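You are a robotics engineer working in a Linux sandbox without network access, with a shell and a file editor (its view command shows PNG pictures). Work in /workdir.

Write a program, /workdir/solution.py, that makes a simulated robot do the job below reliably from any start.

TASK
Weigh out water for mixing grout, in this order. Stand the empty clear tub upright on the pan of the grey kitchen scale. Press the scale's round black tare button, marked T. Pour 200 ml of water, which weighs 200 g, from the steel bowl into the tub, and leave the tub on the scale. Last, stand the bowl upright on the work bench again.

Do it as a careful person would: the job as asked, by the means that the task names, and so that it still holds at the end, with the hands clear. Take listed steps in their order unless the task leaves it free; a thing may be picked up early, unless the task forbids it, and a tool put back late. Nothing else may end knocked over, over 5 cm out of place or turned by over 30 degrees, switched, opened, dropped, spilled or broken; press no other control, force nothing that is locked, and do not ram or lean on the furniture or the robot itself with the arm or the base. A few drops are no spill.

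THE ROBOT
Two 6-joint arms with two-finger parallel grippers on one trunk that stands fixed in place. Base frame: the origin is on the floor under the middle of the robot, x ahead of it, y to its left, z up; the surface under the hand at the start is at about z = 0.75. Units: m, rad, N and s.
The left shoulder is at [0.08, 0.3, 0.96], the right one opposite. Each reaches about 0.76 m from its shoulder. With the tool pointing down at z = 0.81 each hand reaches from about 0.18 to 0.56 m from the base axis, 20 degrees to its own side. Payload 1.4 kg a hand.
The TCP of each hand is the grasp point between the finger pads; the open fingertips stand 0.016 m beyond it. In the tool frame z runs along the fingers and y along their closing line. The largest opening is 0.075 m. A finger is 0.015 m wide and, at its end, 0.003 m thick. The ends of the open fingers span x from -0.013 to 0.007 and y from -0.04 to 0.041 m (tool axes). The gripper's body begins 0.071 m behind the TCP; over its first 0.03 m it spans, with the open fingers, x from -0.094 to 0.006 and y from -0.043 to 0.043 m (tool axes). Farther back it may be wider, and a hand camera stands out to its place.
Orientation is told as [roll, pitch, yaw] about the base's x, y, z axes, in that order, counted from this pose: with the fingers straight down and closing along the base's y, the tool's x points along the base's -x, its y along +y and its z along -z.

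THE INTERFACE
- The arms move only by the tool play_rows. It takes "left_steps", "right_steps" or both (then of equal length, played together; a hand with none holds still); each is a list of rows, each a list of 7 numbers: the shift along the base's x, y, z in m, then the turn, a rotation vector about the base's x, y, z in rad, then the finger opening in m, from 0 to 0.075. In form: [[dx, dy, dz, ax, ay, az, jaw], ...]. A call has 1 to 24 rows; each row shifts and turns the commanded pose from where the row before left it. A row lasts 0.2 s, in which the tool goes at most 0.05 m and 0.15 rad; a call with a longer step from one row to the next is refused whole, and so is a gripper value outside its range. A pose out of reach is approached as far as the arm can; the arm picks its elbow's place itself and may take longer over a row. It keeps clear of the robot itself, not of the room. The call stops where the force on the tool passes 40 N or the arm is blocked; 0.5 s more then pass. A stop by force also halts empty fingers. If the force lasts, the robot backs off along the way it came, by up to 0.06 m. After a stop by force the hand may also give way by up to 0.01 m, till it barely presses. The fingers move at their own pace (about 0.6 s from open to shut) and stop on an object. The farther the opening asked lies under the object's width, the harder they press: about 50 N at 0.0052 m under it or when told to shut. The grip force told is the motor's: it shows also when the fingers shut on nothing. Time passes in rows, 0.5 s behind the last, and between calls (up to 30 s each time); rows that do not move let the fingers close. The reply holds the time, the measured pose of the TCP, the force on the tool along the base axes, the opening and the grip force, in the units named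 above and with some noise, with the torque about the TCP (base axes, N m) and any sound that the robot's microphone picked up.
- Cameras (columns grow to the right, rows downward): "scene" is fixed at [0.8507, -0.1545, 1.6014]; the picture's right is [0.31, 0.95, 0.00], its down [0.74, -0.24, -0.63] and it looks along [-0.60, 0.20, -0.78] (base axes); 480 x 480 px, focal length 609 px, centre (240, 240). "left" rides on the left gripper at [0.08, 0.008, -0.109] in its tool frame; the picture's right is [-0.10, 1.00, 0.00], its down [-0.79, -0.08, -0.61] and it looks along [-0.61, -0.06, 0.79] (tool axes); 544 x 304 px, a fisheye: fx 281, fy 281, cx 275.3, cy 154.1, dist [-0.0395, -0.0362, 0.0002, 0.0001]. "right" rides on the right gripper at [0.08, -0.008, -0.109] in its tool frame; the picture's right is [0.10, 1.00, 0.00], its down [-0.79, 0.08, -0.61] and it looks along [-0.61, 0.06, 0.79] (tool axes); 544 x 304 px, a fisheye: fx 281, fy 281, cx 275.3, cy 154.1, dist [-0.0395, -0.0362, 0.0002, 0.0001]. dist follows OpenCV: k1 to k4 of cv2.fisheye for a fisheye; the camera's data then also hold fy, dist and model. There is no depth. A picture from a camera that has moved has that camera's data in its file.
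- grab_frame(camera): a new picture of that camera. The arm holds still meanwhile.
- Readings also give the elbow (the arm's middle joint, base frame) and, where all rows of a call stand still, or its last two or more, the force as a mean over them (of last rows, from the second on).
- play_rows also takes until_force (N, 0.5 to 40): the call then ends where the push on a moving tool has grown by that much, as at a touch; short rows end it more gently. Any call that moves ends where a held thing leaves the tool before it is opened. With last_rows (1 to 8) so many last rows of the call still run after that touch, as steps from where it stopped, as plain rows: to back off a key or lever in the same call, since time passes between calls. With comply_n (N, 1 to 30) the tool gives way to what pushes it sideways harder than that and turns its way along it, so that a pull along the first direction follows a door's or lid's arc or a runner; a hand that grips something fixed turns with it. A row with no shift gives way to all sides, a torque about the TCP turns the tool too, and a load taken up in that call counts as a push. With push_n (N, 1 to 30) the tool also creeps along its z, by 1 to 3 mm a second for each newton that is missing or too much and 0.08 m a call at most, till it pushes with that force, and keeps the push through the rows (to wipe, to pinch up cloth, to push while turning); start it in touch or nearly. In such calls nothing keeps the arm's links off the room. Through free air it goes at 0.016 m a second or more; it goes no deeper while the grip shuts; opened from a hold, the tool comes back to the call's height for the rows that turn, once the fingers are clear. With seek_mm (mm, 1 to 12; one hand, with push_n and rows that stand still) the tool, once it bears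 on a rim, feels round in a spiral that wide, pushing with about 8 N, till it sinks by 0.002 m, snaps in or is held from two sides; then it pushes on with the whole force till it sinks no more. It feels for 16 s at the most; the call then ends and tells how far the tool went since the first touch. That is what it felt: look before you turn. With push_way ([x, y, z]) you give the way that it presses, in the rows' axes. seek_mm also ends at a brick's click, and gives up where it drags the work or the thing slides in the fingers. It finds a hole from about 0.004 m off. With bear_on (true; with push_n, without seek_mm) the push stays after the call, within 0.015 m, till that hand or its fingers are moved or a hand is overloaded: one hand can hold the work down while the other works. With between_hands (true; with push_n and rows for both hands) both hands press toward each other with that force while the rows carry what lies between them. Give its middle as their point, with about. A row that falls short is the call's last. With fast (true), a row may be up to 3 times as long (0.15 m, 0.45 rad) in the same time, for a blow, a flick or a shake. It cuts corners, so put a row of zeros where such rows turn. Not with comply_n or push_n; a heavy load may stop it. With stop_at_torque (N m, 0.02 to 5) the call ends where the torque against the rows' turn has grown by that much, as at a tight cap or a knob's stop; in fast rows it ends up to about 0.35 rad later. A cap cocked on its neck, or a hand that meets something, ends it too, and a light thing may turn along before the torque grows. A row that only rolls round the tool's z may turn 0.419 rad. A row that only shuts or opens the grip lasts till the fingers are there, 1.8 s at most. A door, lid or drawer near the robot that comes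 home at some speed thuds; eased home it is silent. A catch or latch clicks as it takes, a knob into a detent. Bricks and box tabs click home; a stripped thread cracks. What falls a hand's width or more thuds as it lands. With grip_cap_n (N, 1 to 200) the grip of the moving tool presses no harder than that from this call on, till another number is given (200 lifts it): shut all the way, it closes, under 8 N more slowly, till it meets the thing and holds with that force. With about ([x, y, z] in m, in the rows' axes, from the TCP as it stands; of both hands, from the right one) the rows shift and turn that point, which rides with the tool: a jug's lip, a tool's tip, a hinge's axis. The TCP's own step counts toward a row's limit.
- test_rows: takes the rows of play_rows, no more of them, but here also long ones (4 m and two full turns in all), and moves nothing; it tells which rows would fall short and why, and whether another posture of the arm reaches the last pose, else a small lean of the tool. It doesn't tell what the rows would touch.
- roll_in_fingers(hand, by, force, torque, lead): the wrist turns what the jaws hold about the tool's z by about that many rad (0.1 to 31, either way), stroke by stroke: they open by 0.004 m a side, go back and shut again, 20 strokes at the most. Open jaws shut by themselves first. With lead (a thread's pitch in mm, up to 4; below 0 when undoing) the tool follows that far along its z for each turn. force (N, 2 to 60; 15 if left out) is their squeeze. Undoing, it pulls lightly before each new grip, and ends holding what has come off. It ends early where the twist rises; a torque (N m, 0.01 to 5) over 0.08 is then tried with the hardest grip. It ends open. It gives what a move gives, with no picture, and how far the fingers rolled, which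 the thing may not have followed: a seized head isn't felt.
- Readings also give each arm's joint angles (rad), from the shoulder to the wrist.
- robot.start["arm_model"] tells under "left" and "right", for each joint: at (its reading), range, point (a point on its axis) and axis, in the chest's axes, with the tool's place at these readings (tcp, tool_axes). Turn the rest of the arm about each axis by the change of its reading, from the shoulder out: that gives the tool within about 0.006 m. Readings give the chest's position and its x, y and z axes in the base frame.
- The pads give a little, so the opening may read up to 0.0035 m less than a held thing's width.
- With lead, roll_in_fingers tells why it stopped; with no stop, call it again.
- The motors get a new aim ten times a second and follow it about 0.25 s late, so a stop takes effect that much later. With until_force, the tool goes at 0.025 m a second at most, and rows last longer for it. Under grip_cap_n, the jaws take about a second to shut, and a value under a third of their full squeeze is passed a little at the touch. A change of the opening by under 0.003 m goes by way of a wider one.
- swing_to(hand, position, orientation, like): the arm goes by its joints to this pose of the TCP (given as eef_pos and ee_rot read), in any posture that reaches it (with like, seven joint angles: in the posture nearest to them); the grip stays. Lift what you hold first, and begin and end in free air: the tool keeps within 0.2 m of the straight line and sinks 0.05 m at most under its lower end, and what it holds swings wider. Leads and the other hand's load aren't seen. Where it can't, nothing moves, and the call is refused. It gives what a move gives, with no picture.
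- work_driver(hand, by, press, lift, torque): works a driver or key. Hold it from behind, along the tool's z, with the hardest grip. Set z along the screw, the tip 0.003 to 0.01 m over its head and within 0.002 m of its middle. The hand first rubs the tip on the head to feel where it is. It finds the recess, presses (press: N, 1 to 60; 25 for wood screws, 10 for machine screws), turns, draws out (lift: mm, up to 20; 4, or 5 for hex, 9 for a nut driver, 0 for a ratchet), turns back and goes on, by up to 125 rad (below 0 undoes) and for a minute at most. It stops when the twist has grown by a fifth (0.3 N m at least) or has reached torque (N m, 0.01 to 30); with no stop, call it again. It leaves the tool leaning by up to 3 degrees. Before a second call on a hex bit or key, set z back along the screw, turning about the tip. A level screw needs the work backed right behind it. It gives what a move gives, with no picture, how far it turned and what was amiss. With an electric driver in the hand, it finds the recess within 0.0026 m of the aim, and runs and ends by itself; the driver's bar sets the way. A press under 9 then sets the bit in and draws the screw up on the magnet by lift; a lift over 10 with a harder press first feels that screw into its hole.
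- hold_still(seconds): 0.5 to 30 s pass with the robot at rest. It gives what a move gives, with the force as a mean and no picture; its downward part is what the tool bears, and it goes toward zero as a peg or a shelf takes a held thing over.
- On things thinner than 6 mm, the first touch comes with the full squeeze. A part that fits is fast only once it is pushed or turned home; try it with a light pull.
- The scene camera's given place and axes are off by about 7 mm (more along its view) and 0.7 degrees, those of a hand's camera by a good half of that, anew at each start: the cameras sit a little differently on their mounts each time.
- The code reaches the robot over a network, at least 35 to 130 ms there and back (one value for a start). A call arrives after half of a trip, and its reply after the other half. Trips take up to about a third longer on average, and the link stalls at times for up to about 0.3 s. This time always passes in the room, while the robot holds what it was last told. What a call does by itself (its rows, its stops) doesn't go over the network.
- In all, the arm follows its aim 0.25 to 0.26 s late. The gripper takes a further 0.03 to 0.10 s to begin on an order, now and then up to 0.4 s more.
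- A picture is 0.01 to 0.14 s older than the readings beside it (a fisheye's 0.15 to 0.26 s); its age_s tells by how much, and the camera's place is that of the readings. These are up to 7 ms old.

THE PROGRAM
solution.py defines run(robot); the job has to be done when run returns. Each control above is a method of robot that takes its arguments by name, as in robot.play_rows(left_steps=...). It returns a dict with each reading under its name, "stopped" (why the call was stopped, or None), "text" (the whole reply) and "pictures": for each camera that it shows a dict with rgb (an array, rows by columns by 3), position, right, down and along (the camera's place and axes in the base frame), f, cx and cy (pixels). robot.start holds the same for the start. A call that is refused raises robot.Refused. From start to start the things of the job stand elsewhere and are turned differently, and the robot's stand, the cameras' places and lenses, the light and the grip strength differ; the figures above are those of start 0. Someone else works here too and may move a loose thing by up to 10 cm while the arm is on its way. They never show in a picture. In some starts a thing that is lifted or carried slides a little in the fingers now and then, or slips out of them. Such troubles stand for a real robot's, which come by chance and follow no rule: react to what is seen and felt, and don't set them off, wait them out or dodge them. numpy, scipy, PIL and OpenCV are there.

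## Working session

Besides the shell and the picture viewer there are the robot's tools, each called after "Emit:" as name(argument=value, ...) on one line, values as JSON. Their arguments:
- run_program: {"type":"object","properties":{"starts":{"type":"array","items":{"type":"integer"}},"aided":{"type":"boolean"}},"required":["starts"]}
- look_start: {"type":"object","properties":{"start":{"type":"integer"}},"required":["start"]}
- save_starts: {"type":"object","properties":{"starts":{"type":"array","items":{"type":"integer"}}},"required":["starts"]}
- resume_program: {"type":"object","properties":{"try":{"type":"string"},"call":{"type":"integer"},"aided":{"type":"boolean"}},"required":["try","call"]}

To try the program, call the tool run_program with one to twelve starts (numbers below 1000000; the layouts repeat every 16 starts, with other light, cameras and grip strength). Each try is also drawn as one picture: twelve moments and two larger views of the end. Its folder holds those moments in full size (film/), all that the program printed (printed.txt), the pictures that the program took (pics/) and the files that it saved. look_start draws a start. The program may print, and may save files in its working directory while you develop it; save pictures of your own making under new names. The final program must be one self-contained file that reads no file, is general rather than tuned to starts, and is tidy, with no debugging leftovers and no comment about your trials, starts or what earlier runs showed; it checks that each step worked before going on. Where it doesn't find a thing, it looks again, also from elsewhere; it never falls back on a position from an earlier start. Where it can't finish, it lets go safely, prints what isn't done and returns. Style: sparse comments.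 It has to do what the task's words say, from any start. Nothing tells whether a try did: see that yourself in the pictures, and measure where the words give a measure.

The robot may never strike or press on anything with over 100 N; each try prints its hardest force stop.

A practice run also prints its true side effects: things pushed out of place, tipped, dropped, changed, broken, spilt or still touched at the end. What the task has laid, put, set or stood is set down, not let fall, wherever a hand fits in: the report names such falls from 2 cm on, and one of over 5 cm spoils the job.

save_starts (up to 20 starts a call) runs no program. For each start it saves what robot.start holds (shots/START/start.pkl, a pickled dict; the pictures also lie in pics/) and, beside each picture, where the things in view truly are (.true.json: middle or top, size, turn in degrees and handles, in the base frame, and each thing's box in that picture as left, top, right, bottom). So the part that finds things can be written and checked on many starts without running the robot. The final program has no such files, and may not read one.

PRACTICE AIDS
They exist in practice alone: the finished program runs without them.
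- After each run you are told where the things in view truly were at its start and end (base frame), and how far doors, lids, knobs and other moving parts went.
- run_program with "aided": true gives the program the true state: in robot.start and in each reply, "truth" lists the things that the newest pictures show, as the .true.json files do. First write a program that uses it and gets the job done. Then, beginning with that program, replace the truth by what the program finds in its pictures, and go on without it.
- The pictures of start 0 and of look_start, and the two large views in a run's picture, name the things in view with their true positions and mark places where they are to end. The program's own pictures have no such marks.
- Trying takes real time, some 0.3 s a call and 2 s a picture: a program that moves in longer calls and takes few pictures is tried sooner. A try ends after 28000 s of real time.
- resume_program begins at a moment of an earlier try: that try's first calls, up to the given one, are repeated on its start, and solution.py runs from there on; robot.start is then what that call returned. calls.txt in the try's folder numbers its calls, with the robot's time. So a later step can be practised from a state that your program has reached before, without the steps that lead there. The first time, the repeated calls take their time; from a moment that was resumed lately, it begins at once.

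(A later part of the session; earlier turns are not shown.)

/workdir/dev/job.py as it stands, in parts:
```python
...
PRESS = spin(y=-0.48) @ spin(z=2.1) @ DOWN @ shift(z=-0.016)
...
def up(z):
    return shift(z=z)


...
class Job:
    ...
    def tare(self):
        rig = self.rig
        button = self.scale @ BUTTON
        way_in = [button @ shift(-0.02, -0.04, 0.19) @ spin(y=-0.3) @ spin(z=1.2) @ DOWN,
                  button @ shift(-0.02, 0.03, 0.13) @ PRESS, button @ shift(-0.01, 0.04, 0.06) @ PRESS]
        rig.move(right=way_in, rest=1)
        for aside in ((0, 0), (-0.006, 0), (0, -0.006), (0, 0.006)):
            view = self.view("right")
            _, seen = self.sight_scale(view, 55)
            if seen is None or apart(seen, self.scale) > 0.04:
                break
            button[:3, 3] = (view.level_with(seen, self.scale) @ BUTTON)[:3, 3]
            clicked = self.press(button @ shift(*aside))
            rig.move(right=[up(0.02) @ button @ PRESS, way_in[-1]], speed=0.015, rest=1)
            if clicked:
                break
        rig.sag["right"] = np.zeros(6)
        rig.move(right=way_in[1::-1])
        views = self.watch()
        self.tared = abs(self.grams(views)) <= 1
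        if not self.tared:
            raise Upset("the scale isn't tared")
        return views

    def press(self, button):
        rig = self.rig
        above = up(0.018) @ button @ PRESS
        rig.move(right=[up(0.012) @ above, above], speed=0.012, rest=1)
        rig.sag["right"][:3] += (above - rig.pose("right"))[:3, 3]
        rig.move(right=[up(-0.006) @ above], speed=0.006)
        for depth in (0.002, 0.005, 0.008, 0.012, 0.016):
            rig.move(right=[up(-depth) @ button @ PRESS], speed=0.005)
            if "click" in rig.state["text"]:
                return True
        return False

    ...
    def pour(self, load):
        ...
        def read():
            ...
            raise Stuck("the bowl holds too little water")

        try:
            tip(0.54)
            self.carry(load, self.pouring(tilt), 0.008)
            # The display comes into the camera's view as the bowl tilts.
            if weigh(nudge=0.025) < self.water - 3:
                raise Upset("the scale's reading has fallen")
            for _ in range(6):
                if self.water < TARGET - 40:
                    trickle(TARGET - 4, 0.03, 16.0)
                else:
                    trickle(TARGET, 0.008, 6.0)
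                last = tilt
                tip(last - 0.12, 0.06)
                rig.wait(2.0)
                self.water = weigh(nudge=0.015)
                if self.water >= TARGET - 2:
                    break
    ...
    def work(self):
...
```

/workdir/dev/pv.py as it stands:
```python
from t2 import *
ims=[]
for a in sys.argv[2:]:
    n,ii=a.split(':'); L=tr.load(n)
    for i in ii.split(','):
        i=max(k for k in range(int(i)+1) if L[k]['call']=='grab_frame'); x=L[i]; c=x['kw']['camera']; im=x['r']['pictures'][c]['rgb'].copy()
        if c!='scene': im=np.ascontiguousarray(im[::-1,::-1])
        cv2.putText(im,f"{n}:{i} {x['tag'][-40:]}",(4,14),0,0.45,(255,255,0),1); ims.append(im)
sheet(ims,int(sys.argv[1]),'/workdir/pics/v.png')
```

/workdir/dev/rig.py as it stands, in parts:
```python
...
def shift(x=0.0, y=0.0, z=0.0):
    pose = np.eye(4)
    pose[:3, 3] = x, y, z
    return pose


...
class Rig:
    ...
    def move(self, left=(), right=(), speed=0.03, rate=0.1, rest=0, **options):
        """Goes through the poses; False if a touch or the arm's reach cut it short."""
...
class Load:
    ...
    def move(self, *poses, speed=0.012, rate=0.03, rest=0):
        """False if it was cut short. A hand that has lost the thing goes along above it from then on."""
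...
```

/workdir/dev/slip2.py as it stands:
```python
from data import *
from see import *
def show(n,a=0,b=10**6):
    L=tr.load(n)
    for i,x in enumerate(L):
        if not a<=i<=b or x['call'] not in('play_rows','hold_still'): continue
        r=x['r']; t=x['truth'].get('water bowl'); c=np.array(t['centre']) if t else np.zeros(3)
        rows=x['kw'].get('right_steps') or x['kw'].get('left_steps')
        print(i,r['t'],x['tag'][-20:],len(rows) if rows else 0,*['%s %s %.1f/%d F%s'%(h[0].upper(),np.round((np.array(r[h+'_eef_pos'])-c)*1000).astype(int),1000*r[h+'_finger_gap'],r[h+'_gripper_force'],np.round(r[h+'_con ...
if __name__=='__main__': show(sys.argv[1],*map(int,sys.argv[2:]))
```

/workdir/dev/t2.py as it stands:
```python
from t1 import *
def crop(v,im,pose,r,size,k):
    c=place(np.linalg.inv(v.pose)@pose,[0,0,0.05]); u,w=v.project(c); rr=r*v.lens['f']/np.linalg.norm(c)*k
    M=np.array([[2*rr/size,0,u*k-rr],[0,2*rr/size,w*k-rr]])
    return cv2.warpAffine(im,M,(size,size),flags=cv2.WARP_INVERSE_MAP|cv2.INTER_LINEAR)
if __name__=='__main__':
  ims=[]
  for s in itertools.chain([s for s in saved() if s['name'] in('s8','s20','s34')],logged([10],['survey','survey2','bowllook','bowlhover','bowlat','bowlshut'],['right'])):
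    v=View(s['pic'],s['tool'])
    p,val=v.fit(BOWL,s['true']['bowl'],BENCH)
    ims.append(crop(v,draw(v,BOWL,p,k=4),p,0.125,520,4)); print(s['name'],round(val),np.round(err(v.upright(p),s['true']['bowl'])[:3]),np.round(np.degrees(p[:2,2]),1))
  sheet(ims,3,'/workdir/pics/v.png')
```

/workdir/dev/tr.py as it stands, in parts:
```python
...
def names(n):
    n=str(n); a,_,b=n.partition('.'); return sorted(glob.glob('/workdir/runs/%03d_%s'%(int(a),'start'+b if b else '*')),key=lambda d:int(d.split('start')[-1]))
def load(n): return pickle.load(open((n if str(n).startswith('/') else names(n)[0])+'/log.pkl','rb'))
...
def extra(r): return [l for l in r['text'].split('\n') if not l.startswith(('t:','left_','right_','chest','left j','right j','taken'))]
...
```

```bash
cd /workdir/dev; python rep.py 22; python slip2.py 22 | grep -v trickle | cut -c1-200 | sed -n 18,80p
```

```text
== 022_start36
9 3.3 finish.survey | scale s 133 l 116 r 125 | tub ['scene3', 'left4', 'right5'] [[92, 54], [59, 48], [81, 65]] 91(-4 14 -6 0°) 58(5 -5 -2 1°) 80(1 6 0 0°) at [0.454 0.301] 0
16 19.1 finish.carry_tub.reach_tub | scale s 134 r 130 | tub ['scene12', 'right13'] [[92, 56], [90, 66]] 91(-4 15 -6 -1°) 90(0 6 1 1°) at [0.454 0.301] 0
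26 30.5 finish.carry_tub.regard | scale s 134 r 129 | held ['scene22', 'right23'] 142 err (2 4 2 -1°) lean 2 true 1 vs expected [ 8  4 -6  2  0  0] gap 0.014
32 38.0 finish.carry_tub.regard | scale s 125 r 121 | held ['scene28', 'right29'] 126 err (2 4 2 1°) lean 6 true 7 vs expected [  0  24 -13   5   1   1] gap 0.0139
45 51.3 finish.watch | scale s 124 l 117 r 122 | tub ['scene39', 'left40', 'right41'] [[84, 60], [68, 47], [87, 58]] 84(-4 15 -9 0°) 67(2 1 -2 1°) 86(4 7 -2 -1°) at [ 0.534 -0.021] 0
  ! 51 67.2 finish.work.tare.press ['heard: click']
61 75.2 finish.tare.watch | scale r 90 s 124 l 117 r 124 | grams [(0.86, 10), (0.94, -10), (0.92, -10)]
62 75.2 upset ["the scale isn't tared"]
70 78.0 finish.watch | scale s 124 l 117 r 124 | tub ['scene64', 'left65', 'right66'] [[84, 59], [68, 49], [86, 57]] 83(-4 15 -9 0°) 68(3 0 -3 0°) 86(4 7 -2 -2°) at [ 0.534 -0.021] 0
  ! 76 95.7 finish.work.tare.press ['heard: click']
86 103.7 finish.tare.watch | scale r 90 s 125 l 119 r 124 | grams [(0.88, -4), (0.94, -4), (0.9, -4)]
87 103.7 upset ["the scale isn't tared"]
95 107.2 finish.watch | scale s 125 l 119 r 125 | tub ['scene89', 'left90', 'right91'] [[82, 59], [70, 50], [84, 56]] 82(-4 15 -8 0°) 69(3 1 -2 0°) 83(5 7 -2 -1°) at [ 0.534 -0.021] 0
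  ! 101 123.3 finish.work.tare.press ['heard: click']
111 131.3 finish.tare.watch | scale r 90 s 126 l 119 r 126 | grams [(0.9, 0), (0.96, 0), (0.93, 0)]
112 131.3 finish.tare.watch | scale | grams [(0.9, 0), (0.96, 0), (0.93, 0)]
113 131.3 finish.tare.watch | scale | bowl ['scene105', 'left106', 'right107'] [[137, 46], [39, 36], [69, 42]] 136(2 2 2) 39(7 3 -1) 68(6 4 -2) at [ 0.423 -0.332] 0
117 136.6 finish.draw_bowl_near.take_bowl.sight_bowl | scale | bowl ['right116'] [[78]] 77(0 -13 -9) at [ 0.423 -0.332] 0
135 157.4 finish.draw_bowl_near.watch | scale s 125 l 119 r 123 | bowl ['scene129', 'left130', 'right131'] [[137, 42], [56, 43], [71, 40]] 137(4 1 3) 55(10 -9 -5) 70(4 3 -3) at [ 0.408 -0.27 ] 0
139 165.2 finish.take_bowl.sight_bowl | scale | bowl ['right138'] [[90]] 89(3 0 -8) at [ 0.408 -0.27 ] 0
141 165.2 finish.take_bowl.sight_bowl | scale | bowl ['left140'] [[79]] 79(-10 -22 10) at [ 0.408 -0.27 ] 0
151 179.8 finish.add_water | scale | tub ['scene150'] [[84, 63]] 83(-3 15 -9 0°) at [ 0.534 -0.021] 0
248 247.6 finish.watch | scale s 125 l 123 r 119 | grams [(0.78, 200), (0.92, 200), (0.87, 200)]
pour t 193-220, worst likeness 0.90: 0@0.540 0 0 25@0.600 56 75 85@0.619 93 106 124@0.668 141 155 168@0.698 178 184 189@0.706 195 187 187@0.697 188 190 193@0.718 197@0.720 200@0.600
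{'rest': 354, 'restpic': 61, 'pour': 255, 'pourpic': 59} end 247.6 calls 169 pictures 64
51 67.2 nish.work.tare.press 3 L [ 13 521 169] 0.0/42 F[ 2  0 -1] R [ 16 263 -12] 0.0/39 F[-1 -1  5] [ 0.423 -0.332  0.795] 0 heard: click
52 69.3 finish.work.tare 8 L [ 13 521 169] 0.0/42 F[ 2  0 -1] R [ -7 296  38] 0.0/39 F[ 0 -2 -2] [ 0.423 -0.332  0.795] 0
53 72.5 finish.work.tare 13 L [ 13 521 169] 0.0/41 F[ 2 -1 -1] R [ -7 219 162] 0.0/39 F[ 0  2 -2] [ 0.423 -0.332  0.795] 0
54 75.2 nish.work.tare.watch 11 L [ 13 521 169] 0.0/41 F[2 0 1] R [-26 104 231] 0.0/39 F[ 0  1 -1] [ 0.423 -0.332  0.795] 0
63 78.0 work.stand_tub.watch 2 L [ 13 521 170] 0.0/41 F[ 2 -2  0] R [-27 104 231] 0.0/40 F[2 0 0] [ 0.423 -0.332  0.795] 0
71 90.8 finish.work.tare 24 L [ 13 522 170] 0.0/42 F[ 1 -1  0] R [ -3 300  54] 0.0/39 F[0 0 3] [ 0.423 -0.332  0.795] 0
74 93.6 nish.work.tare.press 8 L [ 13 522 170] 0.0/42 F[ 3 -1 -1] R [ 14 260   6] 0.0/39 F[0 1 1] [ 0.423 -0.332  0.795] 0
75 94.5 nish.work.tare.press 2 L [ 13 522 170] 0.0/42 F[ 3 -1  0] R [ 13 260  -5] 0.0/39 F[0 1 2] [ 0.423 -0.332  0.795] 0
76 95.7 nish.work.tare.press 3 L [ 13 522 170] 0.0/42 F[ 1 -1 -2] R [ 16 263 -12] 0.0/39 F[-2 -1  4] [ 0.423 -0.332  0.795] 0 heard: click
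77 97.8 finish.work.tare 8 L [ 13 522 170] 0.0/42 F[ 2 -1  0] R [ -7 297  38] 0.0/39 F[-3 -4 -1] [ 0.423 -0.332  0.795] 0
78 101.0 finish.work.tare 13 L [ 13 522 171] 0.0/41 F[ 0 -1  0] R [ -6 217 163] 0.0/39 F[1 2 0] [ 0.423 -0.332  0.795] 0
79 103.7 nish.work.tare.watch 11 L [ 13 522 171] 0.0/42 F[ 2 -1 -2] R [-28 103 232] 0.0/39 F[0 0 0] [ 0.423 -0.332  0.795] 0
88 107.2 work.stand_tub.watch 2 L [ 13 522 171] 0.0/42 F[ 2 -1 -1] R [-28 103 232] 0.0/39 F[1 0 0] [ 0.423 -0.332  0.795] 0
96 118.5 finish.work.tare 24 L [ 13 522 171] 0.0/42 F[ 1  1 -2] R [ -3 301  55] 0.0/39 F[1 0 1] [ 0.423 -0.332  0.795] 0
99 121.2 nish.work.tare.press 8 L [ 13 522 171] 0.0/43 F[ 3  0 -1] R [ 13 262   6] 0.0/39 F[1 1 0] [ 0.423 -0.332  0.795] 0
100 122.2 nish.work.tare.press 2 L [ 13 522 171] 0.0/43 F[ 1 -1 -1] R [ 12 260  -4] 0.0/39 F[0 1 2] [ 0.423 -0.332  0.795] 0
101 123.3 nish.work.tare.press 3 L [ 13 522 171] 0.0/42 F[ 2 -2 -2] R [ 12 260 -12] 0.0/39 F[-4 -2  7] [ 0.423 -0.332  0.795] 0 heard: click
102 125.4 finish.work.tare 8 L [ 13 522 171] 0.0/42 F[ 1 -1  0] R [ -7 296  36] 0.0/40 F[ 0 -1 -3] [ 0.423 -0.332  0.795] 0
103 128.6 finish.work.tare 13 L [ 13 522 171] 0.0/42 F[ 0  1 -1] R [ -7 218 161] 0.0/39 F[-4 -2 -4] [ 0.423 -0.332  0.795] 0
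104 131.3 nish.work.tare.watch 11 L [ 13 522 171] 0.0/42 F[ 2  0 -1] R [-28 105 232] 0.0/40 F[2 0 2] [ 0.423 -0.332  0.795] 0
115 136.6 _bowl_near.take_bowl 10 L [ 13 522 171] 0.0/42 F[ 2 -1 -1] R [-23 -85  98] 60.2/0 F[-1 -1  3] [ 0.423 -0.332  0.795] 0
118 138.3 _bowl_near.take_bowl 4 L [ 13 522 171] 0.0/42 F[ 1 -1 -1] R [ -3 -99  68] 60.2/0 F[ 3 -1  0] [ 0.423 -0.332  0.795] 0
119 140.6 _bowl_near.take_bowl 9 L [ 13 522 171] 0.0/41 F[ 2  0 -1] R [  -1 -101    5] 60.2/0 F[0 0 2] [ 0.423 -0.332  0.795] 0
120 141.8 _bowl_near.take_bowl 1 L [ 13 531 172] 0.0/42 F[1 0 0] R [  1 -85   6] 14.7/54 F[1 0 4] [ 0.423 -0.341  0.795] 1
121 143.3 draw_bowl_near.carry 5 L [ 20 536 171] 0.0/42 F[ 1 -1 -1] R [  1 -84  10] 14.7/55 F[ 2  0 -6] [ 0.416 -0.346  0.796] 2
122 144.5 draw_bowl_near.carry 3 L [ 28 535 170] 0.0/42 F[ 1  0 -1] R [  2 -84  11] 14.7/55 F[ 0  1 -9] [ 0.408 -0.345  0.797] 4
123 146.6 w_bowl_near.set_down 8 L [ 38 468 169] 0.0/41 F[2 0 0] R [  3 -82  12] 14.7/54 F[ 4 -1 -7] [ 0.398 -0.278  0.798] 5
124 148.2 w_bowl_near.set_down 5 L [ 23 458 161] 0.0/42 F[ 1 -1 -1] R [  1 -82   9] 14.7/55 F[ 5 -2 -9] [ 0.413 -0.268  0.806] 2
125 151.5 w_bowl_near.set_down 14 L [ 28 460 172] 0.0/42 F[ 1 -1 -1] R [  2 -83   7] 14.7/54 F[-3 -1  5] [ 0.408 -0.27   0.795] 1
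126 153.3 w_bowl_near.set_down 1 L [ 28 460 172] 0.0/42 F[1 0 0] R [  2 -83   7] 49.6/0 F[0 0 0] [ 0.408 -0.27   0.795] 0
127 155.5 bowl_near.watch.rise 8 L [ 28 460 172] 0.0/41 F[ 2 -1 -2] R [  4 -84 148] 49.6/0 F[ 0  1 -3] [ 0.408 -0.27   0.795] 0
128 157.4 draw_bowl_near.watch 7 L [ 28 460 172] 0.0/41 F[ 1 -1 -1] R [-16  42 235] 0.2/42 F[-4 -1 -2] [ 0.408 -0.27   0.795] 0
137 165.2 .add_water.take_bowl 22 L [-72  62 112] 60.4/0 F[0 1 1] R [-21 -87  98] 59.5/0 F[0 0 2] [ 0.408 -0.27   0.795] 0
142 167.4 .add_water.take_bowl 5 L [-96 -21  92] 60.4/0 F[-5 10  0] R [  1 -87  70] 59.5/0 F[ 3 -1  0] [ 0.408 -0.27   0.795] 0
143 169.8 .add_water.take_bowl 9 L [-95 -25  31] 60.4/0 F[0 1 2] R [  1 -87   4] 59.5/0 F[0 0 2] [ 0.408 -0.27   0.795] 0
144 170.9 .add_water.take_bowl 1 L [-95 -24  31] 60.4/0 F[0 1 2] R [  2 -82   4] 15.3/54 F[1 0 2] [ 0.408 -0.271  0.795] 1
145 172.1 .add_water.take_bowl 1 L [-97 -17  32] 17.5/54 F[ 0 -1  4] R [ -4 -81   3] 15.2/54 F[ 1 -3  1] [ 0.413 -0.28   0.795] 1
146 174.3 work.add_water.carry 8 L [-93 -13  40] 16.6/55 F[-7 10 -1] R [ -6 -80   7] 15.3/54 F[ 4 -2 -9] [ 0.397 -0.284  0.807] 6
147 175.7 work.add_water.carry 4 L [-93 -14  37] 16.6/54 F[-5  3 -4] R [ -4 -80   7] 15.3/55 F[  6  -4 -11] [ 0.409 -0.285  0.829] 3
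148 178.8 work.add_water.carry 13 L [-94  -8  39] 16.0/55 F[ 0 -2 -2] R [ -3 -79  10] 15.3/55 F[ 2  0 -9] [ 0.376 -0.267  0.959] 4
149 179.8 work.add_water.carry 2 L [-95  -8  36] 16.0/54 F[-2  3 -4] R [ -4 -80   9] 15.3/54 F[ 6  0 -6] [ 0.375 -0.266  0.97 ] 3
152 185.9 work.add_water.carry 21 L [-87 -32  32] 15.9/54 F[ 0 -3 -1] R [ 22 -79  11] 15.2/55 F[ 3 -1 -4] [0.426 0.    0.97 ] 3
153 186.7 work.add_water.carry 1 L [-87 -31  32] 15.9/54 F[ 1 -3 -1] R [ 22 -78  11] 15.2/55 F[ 3 -1 -3] [0.426 0.    0.97 ] 3
154 190.4 k.add_water.pour.tip 16 L [-69 -35  62] 15.7/55 F[-6  4 -6] R [ 23 -79  -8] 15.3/54 F[-5 -2 -5] [0.41  0.007 0.957] 28
155 191.4 add_water.pour.carry 2 L [-69 -35  62] 15.7/54 F[-6  2 -6] R [ 23 -79  -8] 15.3/54 F[-4 -1 -5] [0.41  0.007 0.957] 28
156 192.6 add_water.pour.carry 3 L [-68 -34  63] 15.7/55 F[-8  3 -7] R [ 21 -79  -8] 15.2/55 F[-8 -2 -5] [0.417 0.001 0.95 ] 30
206 208.1 k.add_water.pour.tip 2 L [-65 -35  67] 15.6/55 F[ 7 -5  1] R [ 20 -79 -10] 15.2/55 F[12  2  0] [0.42  0.    0.946] 34
207 210.7 .work.add_water.pour 0 L [-65 -34  66] 15.6/55 F[ 5 -3  0] R [ 20 -79 -10] 15.2/54 F[ 8  2 -1] [0.42  0.    0.946] 34
210 212.0 k.add_water.pour.tip 3 L [-60 -36  68] 15.6/55 F[-10   5 -10] R [ 19 -79 -14] 15.2/54 F[-9 -4 -3] [0.42  0.    0.954] 38
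225 217.0 k.add_water.pour.tip 2 L [-65 -34  65] 15.6/54 F[ 7 -5  3] R [ 20 -78 -11] 15.2/54 F[14  3  0] [0.421 0.    0.947] 34
226 219.6 .work.add_water.pour 0 L [-65 -35  66] 15.6/55 F[ 8 -5  2] R [ 20 -78 -11] 15.3/54 F[ 8  1 -2] [0.421 0.    0.946] 34
229 221.2 k.add_water.pour.tip 4 L [-76 -33  58] 15.6/55 F[ 4 -3  0] R [ 22 -80  -3] 15.4/55 F[12  3  0] [0.421 0.001 0.956] 23
230 223.3 k.add_water.pour.tip 8 L [-90 -29  37] 15.6/54 F[ 2 -2 -1] R [ 20 -79  13] 15.4/55 F[ 9  4 -1] [ 0.435 -0.004  0.959] 5
231 224.4 k.add_water.set_down 3 L [-90 -28  35] 15.6/54 F[-5  3 -5] R [ 20 -80  12] 15.4/55 F[-1  1 -5] [ 0.438 -0.006  0.967] 5
232 225.4 k.add_water.set_down 2 L [-91 -28  34] 15.6/54 F[ 3 -1  1] R [ 20 -79  11] 15.4/54 F[9 5 0] [ 0.438 -0.007  0.969] 4
233 230.8 k.add_water.set_down 24 L [-95  -1  37] 15.7/54 F[-3  5 -4] R [ -4 -81  11] 15.4/55 F[ 4  3 -5] [ 0.374 -0.271  0.974] 4
234 231.9 k.add_water.set_down 2 L [-96  -1  38] 15.7/54 F[-1  0  0] R [ -4 -80  11] 15.4/55 F[ 1  2 -3] [ 0.373 -0.271  0.966] 4
235 235.4 k.add_water.set_down 15 L [-96  -4  37] 15.7/54 F[-6  6  1] R [ -5 -81  10] 15.4/55 F[ 2  1 -3] [ 0.409 -0.287  0.816] 4
236 236.2 k.add_water.set_down 1 L [-96  -3  38] 15.7/55 F[-6  6  1] R [ -4 -81   9] 15.4/54 F[-1  2 -5] [ 0.409 -0.288  0.809] 4
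237 238.8 k.add_water.set_down 10 L [-98  -7  36] 15.9/55 F[ 0 -5  5] R [ -2 -80   9] 15.1/55 F[-4 -1 10] [ 0.412 -0.288  0.797] 4
238 239.8 k.add_water.set_down 1 L [-102   -6   35] 50.3/0 F[-1  2  4] R [ -5 -69   0] 50.0/0 F[ 0 -1  2] [ 0.412 -0.291  0.795] 0
239 241.9 nish.work.watch.rise 8 L [-101    0  142] 50.3/0 F[ 0  0 -2] R [ -5 -66 148] 50.0/0 F[ 1 -1 -2] [ 0.412 -0.291  0.795] 0
240 244.9 nish.work.watch.rise 11 L [-123  289  183] 0.0/42 F[ 4 -6  2] R [ -5 -66 148] 50.0/0 F[ 0  0 -2] [ 0.412 -0.291  0.795] 0
```

View /workdir/runs/022_start36/film.png

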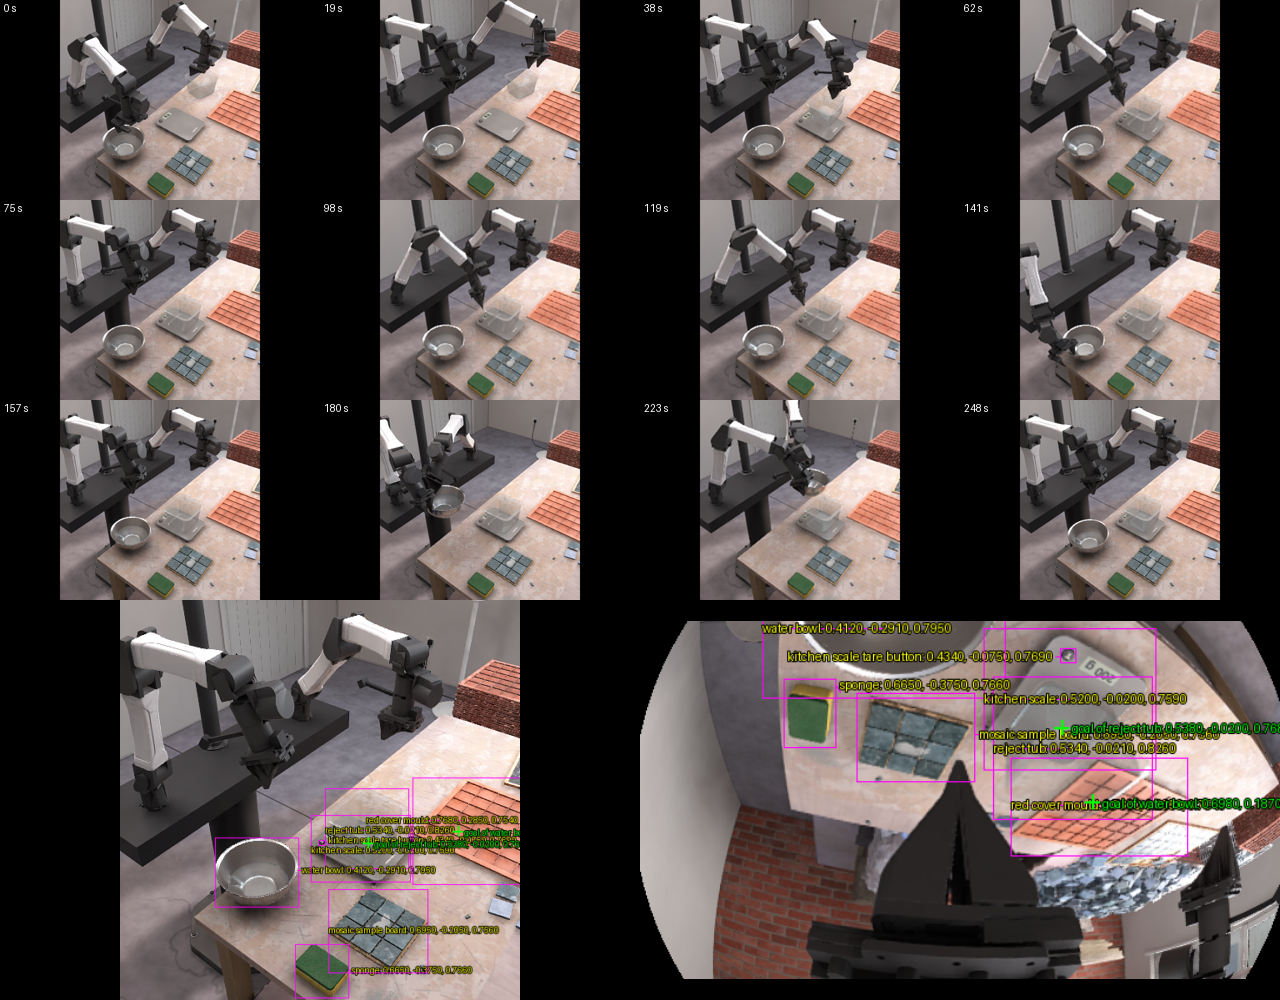

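```bash
cd /workdir/dev; python - <<'E'
from data import *
from see import *
for n in ['22']+tr.names('13')+tr.names('12'):
    L=tr.load(n); print(n)
    for i,x in enumerate(L):
        if x['call']=='play_rows' and 'press' in x['tag']:
            r=x['r']; T=x['truth']; b=[v for k,v in T.items() if 'button' in k]
            tub=T['reject tub']; sc=T['kitchen scale']
            print(' ',i,r['t'],np.round((np.array(r['right_eef_pos'])-sc['centre'])*1000,1),r['right_ee_rot'],r['right_contact_force'],'tub',np.round((np.array(tub['centre'])-sc['centre'])*1000),tub['yaw'],tr.extra(r))
        if x['call']=='note' and x['tag']=='grams': print('   grams',x['what'][1])
E
cat /workdir/runs/022_start36/calls.txt | sed -n 25,40p; python pv.py 2 22:47,72,97,55
```

```text
22
  49 65.1 [-83.6 -50.9  40.8] [-0.433, 0.234, 2.045] [-1.1, 0.6, 2.4] tub [14. -1. 67.] 89.0 []
  50 66.0 [-83.  -50.8  31.5] [-0.433, 0.234, 2.045] [0.1, 0.9, 1.7] tub [14. -1. 67.] 89.0 []
  51 67.2 [-80.9 -49.4  23.8] [-0.447, 0.232, 2.044] [-1.0, -0.6, 5.3] tub [14. -1. 67.] 89.0 ['heard: click']
   grams [[0.8627960085868835, 10], [0.9408135414123535, -10], [0.9159107804298401, -10]]
  74 93.6 [-82.6 -51.8  41.7] [-0.435, 0.238, 2.047] [-0.2, 0.7, 1.4] tub [14. -1. 67.] 89.0 []
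  75 94.5 [-83.9 -51.5  31. ] [-0.433, 0.237, 2.049] [0.2, 0.6, 1.6] tub [14. -1. 67.] 89.0 []
  76 95.7 [-80.9 -49.4  23.8] [-0.452, 0.237, 2.044] [-1.5, -1.2, 4.0] tub [14. -1. 67.] 89.0 ['heard: click']
   grams [[0.8776156306266785, -4], [0.937556803226471, -4], [0.9030749201774597, -4]]
  99 121.2 [-83.7 -50.4  41.6] [-0.428, 0.237, 2.045] [0.8, 1.2, 0.5] tub [14. -1. 67.] 89.0 []
  100 122.2 [-85.1 -51.6  31.9] [-0.429, 0.237, 2.045] [-0.3, 0.6, 1.8] tub [14. -1. 67.] 89.0 []
  101 123.3 [-84.8 -51.9  23.7] [-0.433, 0.241, 2.043] [-4.2, -2.2, 7.2] tub [14. -1. 67.] 89.0 ['heard: click']
   grams [[0.8998506665229797, 0], [0.9591515064239502, 0], [0.9300853610038757, 0]]
   grams [[0.8998506665229797, 0], [0.9591515064239502, 0], [0.9300853610038757, 0]]
   grams [[0.7774235606193542, 200], [0.9231355786323547, 200], [0.8674867153167725, 200]]
/workdir/runs/013_start3
  49 92.9 [-90.  -47.4  52.5] [-0.433, 0.234, 2.058] [-1.1, -0.3, 2.5] tub [ 24. -11.  67.] 90.0 []
  50 93.9 [-90.2 -48.8  41.3] [-0.433, 0.234, 2.056] [-1.5, 1.1, 1.7] tub [ 24. -11.  67.] 90.0 []
  51 95.1 [-90.4 -48.9  28.5] [-0.433, 0.234, 2.056] [-1.1, -1.0, 3.1] tub [ 24. -11.  67.] 90.0 ['heard: click']
   grams [[0.9365079998970032, 0], [0.946266770362854, 0], [0.9425860643386841, 0]]
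   grams [[0.9365079998970032, 0], [0.946266770362854, 0], [0.9425860643386841, 0]]
   grams [[0.9368032217025757, 0], [0.9423450827598572, 0], [0.9567018151283264, 0]]
/workdir/runs/013_start4
  49 92.4 [-89.1 -53.9  56. ] [-0.435, 0.237, 2.052] [-0.2, 0.2, 3.0] tub [27. -6. 67.] 89.0 []
  50 93.3 [-90.6 -55.7  45. ] [-0.433, 0.237, 2.052] [-0.7, 1.3, 1.9] tub [27. -6. 67.] 89.0 []
  51 94.5 [-90.5 -56.2  30.3] [-0.433, 0.237, 2.052] [-0.8, 0.2, 1.9] tub [27. -6. 67.] 89.0 []
  52 95.2 [-90.4 -56.2  27.7] [-0.435, 0.237, 2.052] [-0.4, 1.9, 1.1] tub [27. -6. 67.] 89.0 []
  53 96.0 [-90.3 -56.2  25.8] [-0.433, 0.237, 2.052] [-1.0, -0.1, 2.9] tub [27. -6. 67.] 89.0 ['heard: click']
   grams [[0.5927935838699341, 10], [0.9612250924110413, 0], [0.9369342923164368, 0]]
   grams [[0.5927935838699341, 10], [0.9612250924110413, 0], [0.9369342923164368, 0]]
   grams [[0.7752168774604797, 191], [0.933817446231842, 199], [0.862676203250885, 199]]
/workdir/runs/013_start13
  94 147.3 [-79.7 -59.8  42.5] [-0.43, 0.236, 2.101] [-1.0, 1.8, 1.4] tub [19. -7. 67.] 90.0 []
  95 148.4 [-79.8 -60.6  34. ] [-0.43, 0.236, 2.101] [-0.7, 0.5, 2.3] tub [19. -7. 67.] 90.0 []
  96 149.7 [-79.7 -60.7  20.7] [-0.43, 0.236, 2.101] [-0.7, 1.0, 2.7] tub [19. -7. 67.] 90.0 ['heard: click']
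   grams [[0.19244785606861115, -124], [0.9616613984107971, 0], [0.9685227274894714, 0]]
   grams [[0.19244785606861115, -124], [0.9616613984107971, 0], [0.9685227274894714, 0]]
   grams [[0.18392053723335267, 16], [0.9322062730789185, 201], [0.9336448907852173, 201]]
/workdir/runs/013_start24
  49 92.8 [-85.4 -61.5  39.8] [-0.431, 0.236, 2.054] [-0.5, 0.7, 2.1] tub [29. -9. 67.] 91.0 []
  50 93.8 [-87.6 -64.4  31.7] [-0.431, 0.236, 2.054] [0.1, 1.7, 2.8] tub [29. -9. 67.] 91.0 []
  51 95.1 [-88.7 -64.9  18.2] [-0.427, 0.237, 2.056] [-0.6, -0.3, 3.3] tub [29. -9. 67.] 91.0 ['heard: click']
   grams [[0.9292331337928772, 0], [0.9439545273780823, 0], [0.9618160128593445, 0]]
   grams [[0.9292331337928772, 0], [0.9439545273780823, 0], [0.9618160128593445, 0]]
   grams [[0.9260022640228271, 0], [0.9454805850982666, 0], [0.9481837749481201, 0]]
   grams [[0.9217209815979004, 0], [0.9450623989105225, 0], [0.9593167304992676, 0]]
   grams [[0.9235789775848389, 0], [0.9479307532310486, 0], [0.9531486630439758, 0]]
   grams [[0.934126615524292, 0], [0.938210129737854, 0], [0.952933669090271, 0]]
   grams [[0.9309718608856201, 0], [0.9422511458396912, 0], [0.9456508755683899, 0]]
/workdir/runs/012_start1
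   grams [[0.847528338432312, 321], [0.9357219338417053, 321], [0.9366410374641418, 321]]
  50 82.0 [-97.5 -62.3  49.1] [-0.435, 0.234, 2.007] [0.3, 0.8, 0.9] tub [27. -9. 67.] -90.0 []
  51 83.0 [-98.8 -63.8  37.5] [-0.431, 0.237, 2.009] [1.0, 2.3, 1.1] tub [27. -9. 67.] -90.0 []
  52 84.3 [-99.  -63.5  25.6] [-0.431, 0.237, 2.009] [-0.4, -0.6, 2.9] tub [27. -9. 67.] -90.0 ['heard: click']
   grams [[0.8362908959388733, 0]]
   grams [[0.9371630549430847, 208], [0.9265632033348083, 208], [0.8221302676200867, 208]]
/workdir/runs/012_start5
   grams [[0.8365775346755981, 821], [0.9578754305839539, 321], [0.9075707793235779, 321]]
  50 82.7 [-87.6 -57.9  47.9] [-0.431, 0.234, 2.051] [-0.4, 1.0, 1.4] tub [26. -7. 67.] 91.0 []
  51 83.6 [-88.  -61.3  38.4] [-0.431, 0.236, 2.049] [-0.4, 1.0, 2.0] tub [26. -7. 67.] 91.0 []
  52 84.8 [-87.9 -61.2  25.3] [-0.429, 0.236, 2.051] [0.4, 0.4, 1.8] tub [26. -7. 67.] 91.0 []
  53 85.5 [-88.7 -62.1  22.2] [-0.428, 0.236, 2.051] [-1.5, -0.4, 3.0] tub [26. -7. 67.] 91.0 []
  54 86.3 [-87.6 -61.   19.9] [-0.433, 0.234, 2.049] [-1.4, -0.6, 3.4] tub [26. -7. 67.] 91.0 []
  55 87.0 [-86.1 -59.6  18.2] [-0.443, 0.232, 2.047] [-2.0, -0.6, 4.1] tub [26. -7. 67.] 91.0 ['heard: click']
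   grams [[0.9671550393104553, 0]]
   grams [[0.9417038559913635, 210], [0.9302088618278503, 210], [0.8506899476051331, 210]]
25 51.3 s play_rows
26 51.4 s grab_frame
27 51.5 s grab_frame
28 51.5 s grab_frame
29 62.4 s play_rows
30 62.4 s grab_frame
31 65.1 s play_rows
32 66.0 s play_rows
33 67.2 s play_rows
34 69.3 s play_rows
35 72.5 s play_rows
36 75.2 s play_rows
37 75.2 s grab_frame
38 75.3 s grab_frame
39 75.4 s grab_frame
40 78.0 s play_rows
```

View /workdir/pics/v.png

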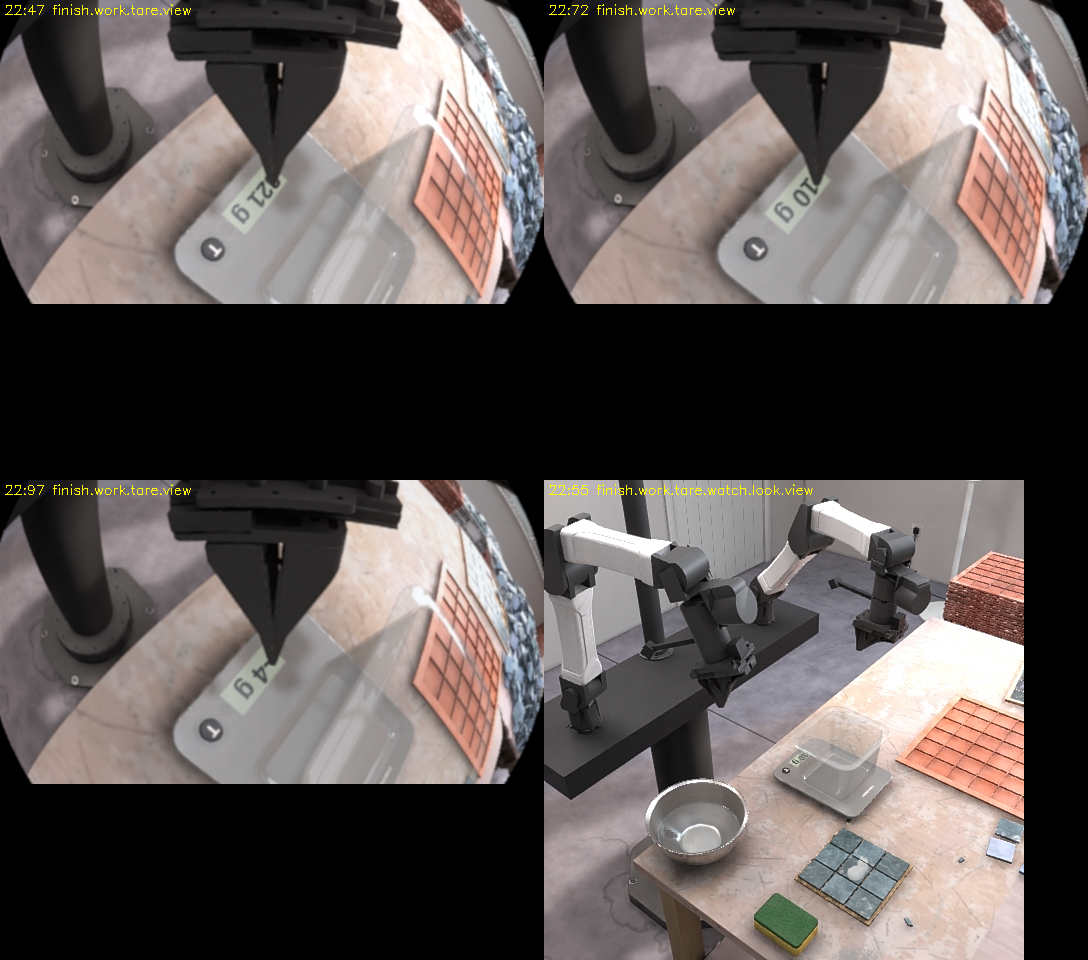

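```bash
cd /workdir; python - <<'E'
p='dev/job.py'; s=open(p).read()
s=s.replace('''        for depth in (0.002, 0.005, 0.008, 0.012, 0.016):
            rig.move(right=[up(-depth) @ button @ PRESS], speed=0.005)
''','''        for depth in np.arange(-0.003, 0.017, 0.003):
            # Drawn back as it goes down, so that the slanting fingers don't slide onto the pan.
            rig.move(right=[button @ shift(-0.4 * max(depth, 0), 0, -depth) @ PRESS], speed=0.005)
''')
s=s.replace("for aside in ((0, 0), (-0.006, 0), (0, -0.006), (0, 0.006)):","for aside in ((-0.002, 0), (-0.007, 0), (-0.002, -0.006), (-0.002, 0.006)):")
s=s.replace("        for _ in range(6):\n            try:\n                return self.work()","        for _ in range(8):\n            try:\n                return self.work()")
open(p,'w').write(s)
E
grep -n "aside\|depth\|range(8)" dev/job.py
```

```text
260:        for aside in ((-0.002, 0), (-0.007, 0), (-0.002, -0.006), (-0.002, 0.006)):
266:            clicked = self.press(button @ shift(*aside))
284:        for depth in np.arange(-0.003, 0.017, 0.003):
286:            rig.move(right=[button @ shift(-0.4 * max(depth, 0), 0, -depth) @ PRESS], speed=0.005)
471:        for _ in range(8):
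```

Emit:
run_program(starts=[37,44,42], aided=true)

```text
start 37: the program ran to its end; ended at 198 s after 149 calls; force stops 0; side effects: none; picture: runs/023_start37/film.png
truly, at the start (base frame, m): reject tub middle [0.388, 0.177, 0.808], turned 55.0 degrees; kitchen scale pan top [0.488, -0.07, 0.768], turned -90.0 degrees; kitchen scale tare button middle [0.384, -0.125, 0.769], slid to -0.0 (shut 0.0, open 0.002); water bowl middle [0.441, -0.415, 0.795], turned -93.0 degrees; work bench top [0.648, 0.137, 0.75], turned -90.0 degrees; kitchen scale middle [0.47, -0.07, 0.759], turned -90.0 degrees; sponge middle [0.615, -0.425, 0.766]; mosaic sample board middle [0.645, -0.255, 0.756], turned -90.0 degrees; red cover mould middle [0.718, 0.235, 0.754], turned -90.0 degrees; marble tile middle [0.687, 0.489, 0.756], turned 97.0 degrees; marble tile middle [0.681, 0.54, 0.756], turned 7.0 degrees; marble chip middle [0.775, -0.285, 0.752], turned -20.0 degrees; marble tile middle [0.738, 0.495, 0.756], turned 97.0 degrees; marble tile middle [0.675, 0.591, 0.756], turned -83.0 degrees; marble tile middle [0.731, 0.546, 0.756], turned 97.0 degrees
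truly, at the end (base frame, m): reject tub middle [0.489, -0.071, 0.826], turned 89.0 degrees; kitchen scale pan top [0.488, -0.07, 0.768], turned -90.0 degrees; kitchen scale tare button middle [0.384, -0.125, 0.769], slid to -0.0 (shut 0.0, open 0.002); water bowl middle [0.389, -0.305, 0.795], turned -96.0 degrees; work bench top [0.648, 0.137, 0.75], turned -90.0 degrees; kitchen scale middle [0.47, -0.07, 0.759], turned -90.0 degrees; sponge middle [0.615, -0.425, 0.766]; mosaic sample board middle [0.645, -0.255, 0.756], turned -90.0 degrees; red cover mould middle [0.718, 0.235, 0.754], turned -90.0 degrees
truly, parts that move: kitchen scale tare button slides from 0 (shut) to 2 (open) mm: -0 at the start, -0 to 2 on the way, -0 at the end
The scale shows 204 g.

start 44: the program ran to its end; ended at 198 s after 142 calls; force stops 0; side effects: none; picture: runs/023_start44/film.png
truly, at the start (base frame, m): reject tub middle [0.338, 0.21, 0.808], turned -86.0 degrees; kitchen scale pan top [0.438, -0.07, 0.768], turned -90.0 degrees; kitchen scale tare button middle [0.334, -0.125, 0.769], slid to -0.0 (shut 0.0, open 0.002); water bowl middle [0.317, -0.377, 0.795], turned -91.0 degrees; work bench top [0.598, 0.137, 0.75], turned -90.0 degrees; mosaic sample board middle [0.595, -0.255, 0.756], turned -90.0 degrees; sponge middle [0.565, -0.425, 0.766]; kitchen scale middle [0.42, -0.07, 0.759], turned -90.0 degrees; red cover mould middle [0.668, 0.235, 0.754], turned -90.0 degrees; marble tile middle [0.637, 0.489, 0.756], turned 97.0 degrees; marble tile middle [0.631, 0.54, 0.756], turned 7.0 degrees; marble tile middle [0.688, 0.495, 0.756], turned 97.0 degrees; marble tile middle [0.625, 0.591, 0.756], turned -83.0 degrees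; marble tile middle [0.681, 0.546, 0.756], turned 97.0 degrees; marble chip middle [0.74, -0.105, 0.752], turned -90.0 degrees; marble tile middle [0.739, 0.501, 0.756], turned 7.0 degrees
truly, at the end (base frame, m): reject tub middle [0.44, -0.07, 0.826], turned -91.0 degrees; kitchen scale pan top [0.438, -0.07, 0.768], turned -90.0 degrees; kitchen scale tare button middle [0.334, -0.125, 0.769], slid to -0.0 (shut 0.0, open 0.002); water bowl middle [0.378, -0.302, 0.795], turned -95.0 degrees; work bench top [0.598, 0.137, 0.75], turned -90.0 degrees; kitchen scale middle [0.42, -0.07, 0.759], turned -90.0 degrees; sponge middle [0.565, -0.425, 0.766]; mosaic sample board middle [0.595, -0.255, 0.756], turned -90.0 degrees; red cover mould middle [0.668, 0.235, 0.754], turned -90.0 degrees
truly, parts that move: kitchen scale tare button slides from 0 (shut) to 2 (open) mm: -0 at the start, -0 to 1.1 on the way, -0 at the end
The scale shows 202 g.

start 42: the program ran to its end; ended at 193 s after 138 calls; force stops 0; side effects: none; picture: runs/023_start42/film.png
truly, at the start (base frame, m): reject tub middle [0.407, 0.198, 0.808], turned -170.0 degrees; kitchen scale pan top [0.488, -0.02, 0.768], turned -90.0 degrees; kitchen scale tare button middle [0.384, -0.075, 0.769], slid to -0.0 (shut 0.0, open 0.002); water bowl middle [0.405, -0.262, 0.795], turned -106.0 degrees; work bench top [0.648, 0.187, 0.75], turned -90.0 degrees; sponge middle [0.615, -0.375, 0.766]; mosaic sample board middle [0.645, -0.205, 0.756], turned -90.0 degrees; kitchen scale middle [0.47, -0.02, 0.759], turned -90.0 degrees; red cover mould middle [0.718, 0.285, 0.754], turned -90.0 degrees; marble tile middle [0.687, 0.539, 0.756], turned 97.0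 degrees; marble chip middle [0.775, -0.235, 0.752], turned -20.0 degrees; marble tile middle [0.681, 0.59, 0.756], turned 7.0 degrees; marble tile middle [0.738, 0.545, 0.756], turned 97.0 degrees
truly, at the end (base frame, m): reject tub middle [0.489, -0.02, 0.826], turned 180.0 degrees; kitchen scale pan top [0.488, -0.02, 0.768], turned -90.0 degrees; kitchen scale tare button middle [0.384, -0.075, 0.769], slid to -0.0 (shut 0.0, open 0.002); water bowl middle [0.366, -0.259, 0.795], turned -100.0 degrees; work bench top [0.648, 0.187, 0.75], turned -90.0 degrees; kitchen scale middle [0.47, -0.02, 0.759], turned -90.0 degrees; sponge middle [0.615, -0.375, 0.766]; mosaic sample board middle [0.645, -0.205, 0.756], turned -90.0 degrees; red cover mould middle [0.718, 0.285, 0.754], turned -90.0 degrees
truly, parts that move: kitchen scale tare button slides from 0 (shut) to 2 (open) mm: -0 at the start, -0 to 2 on the way, -0 at the end
The scale shows 201 g.
```

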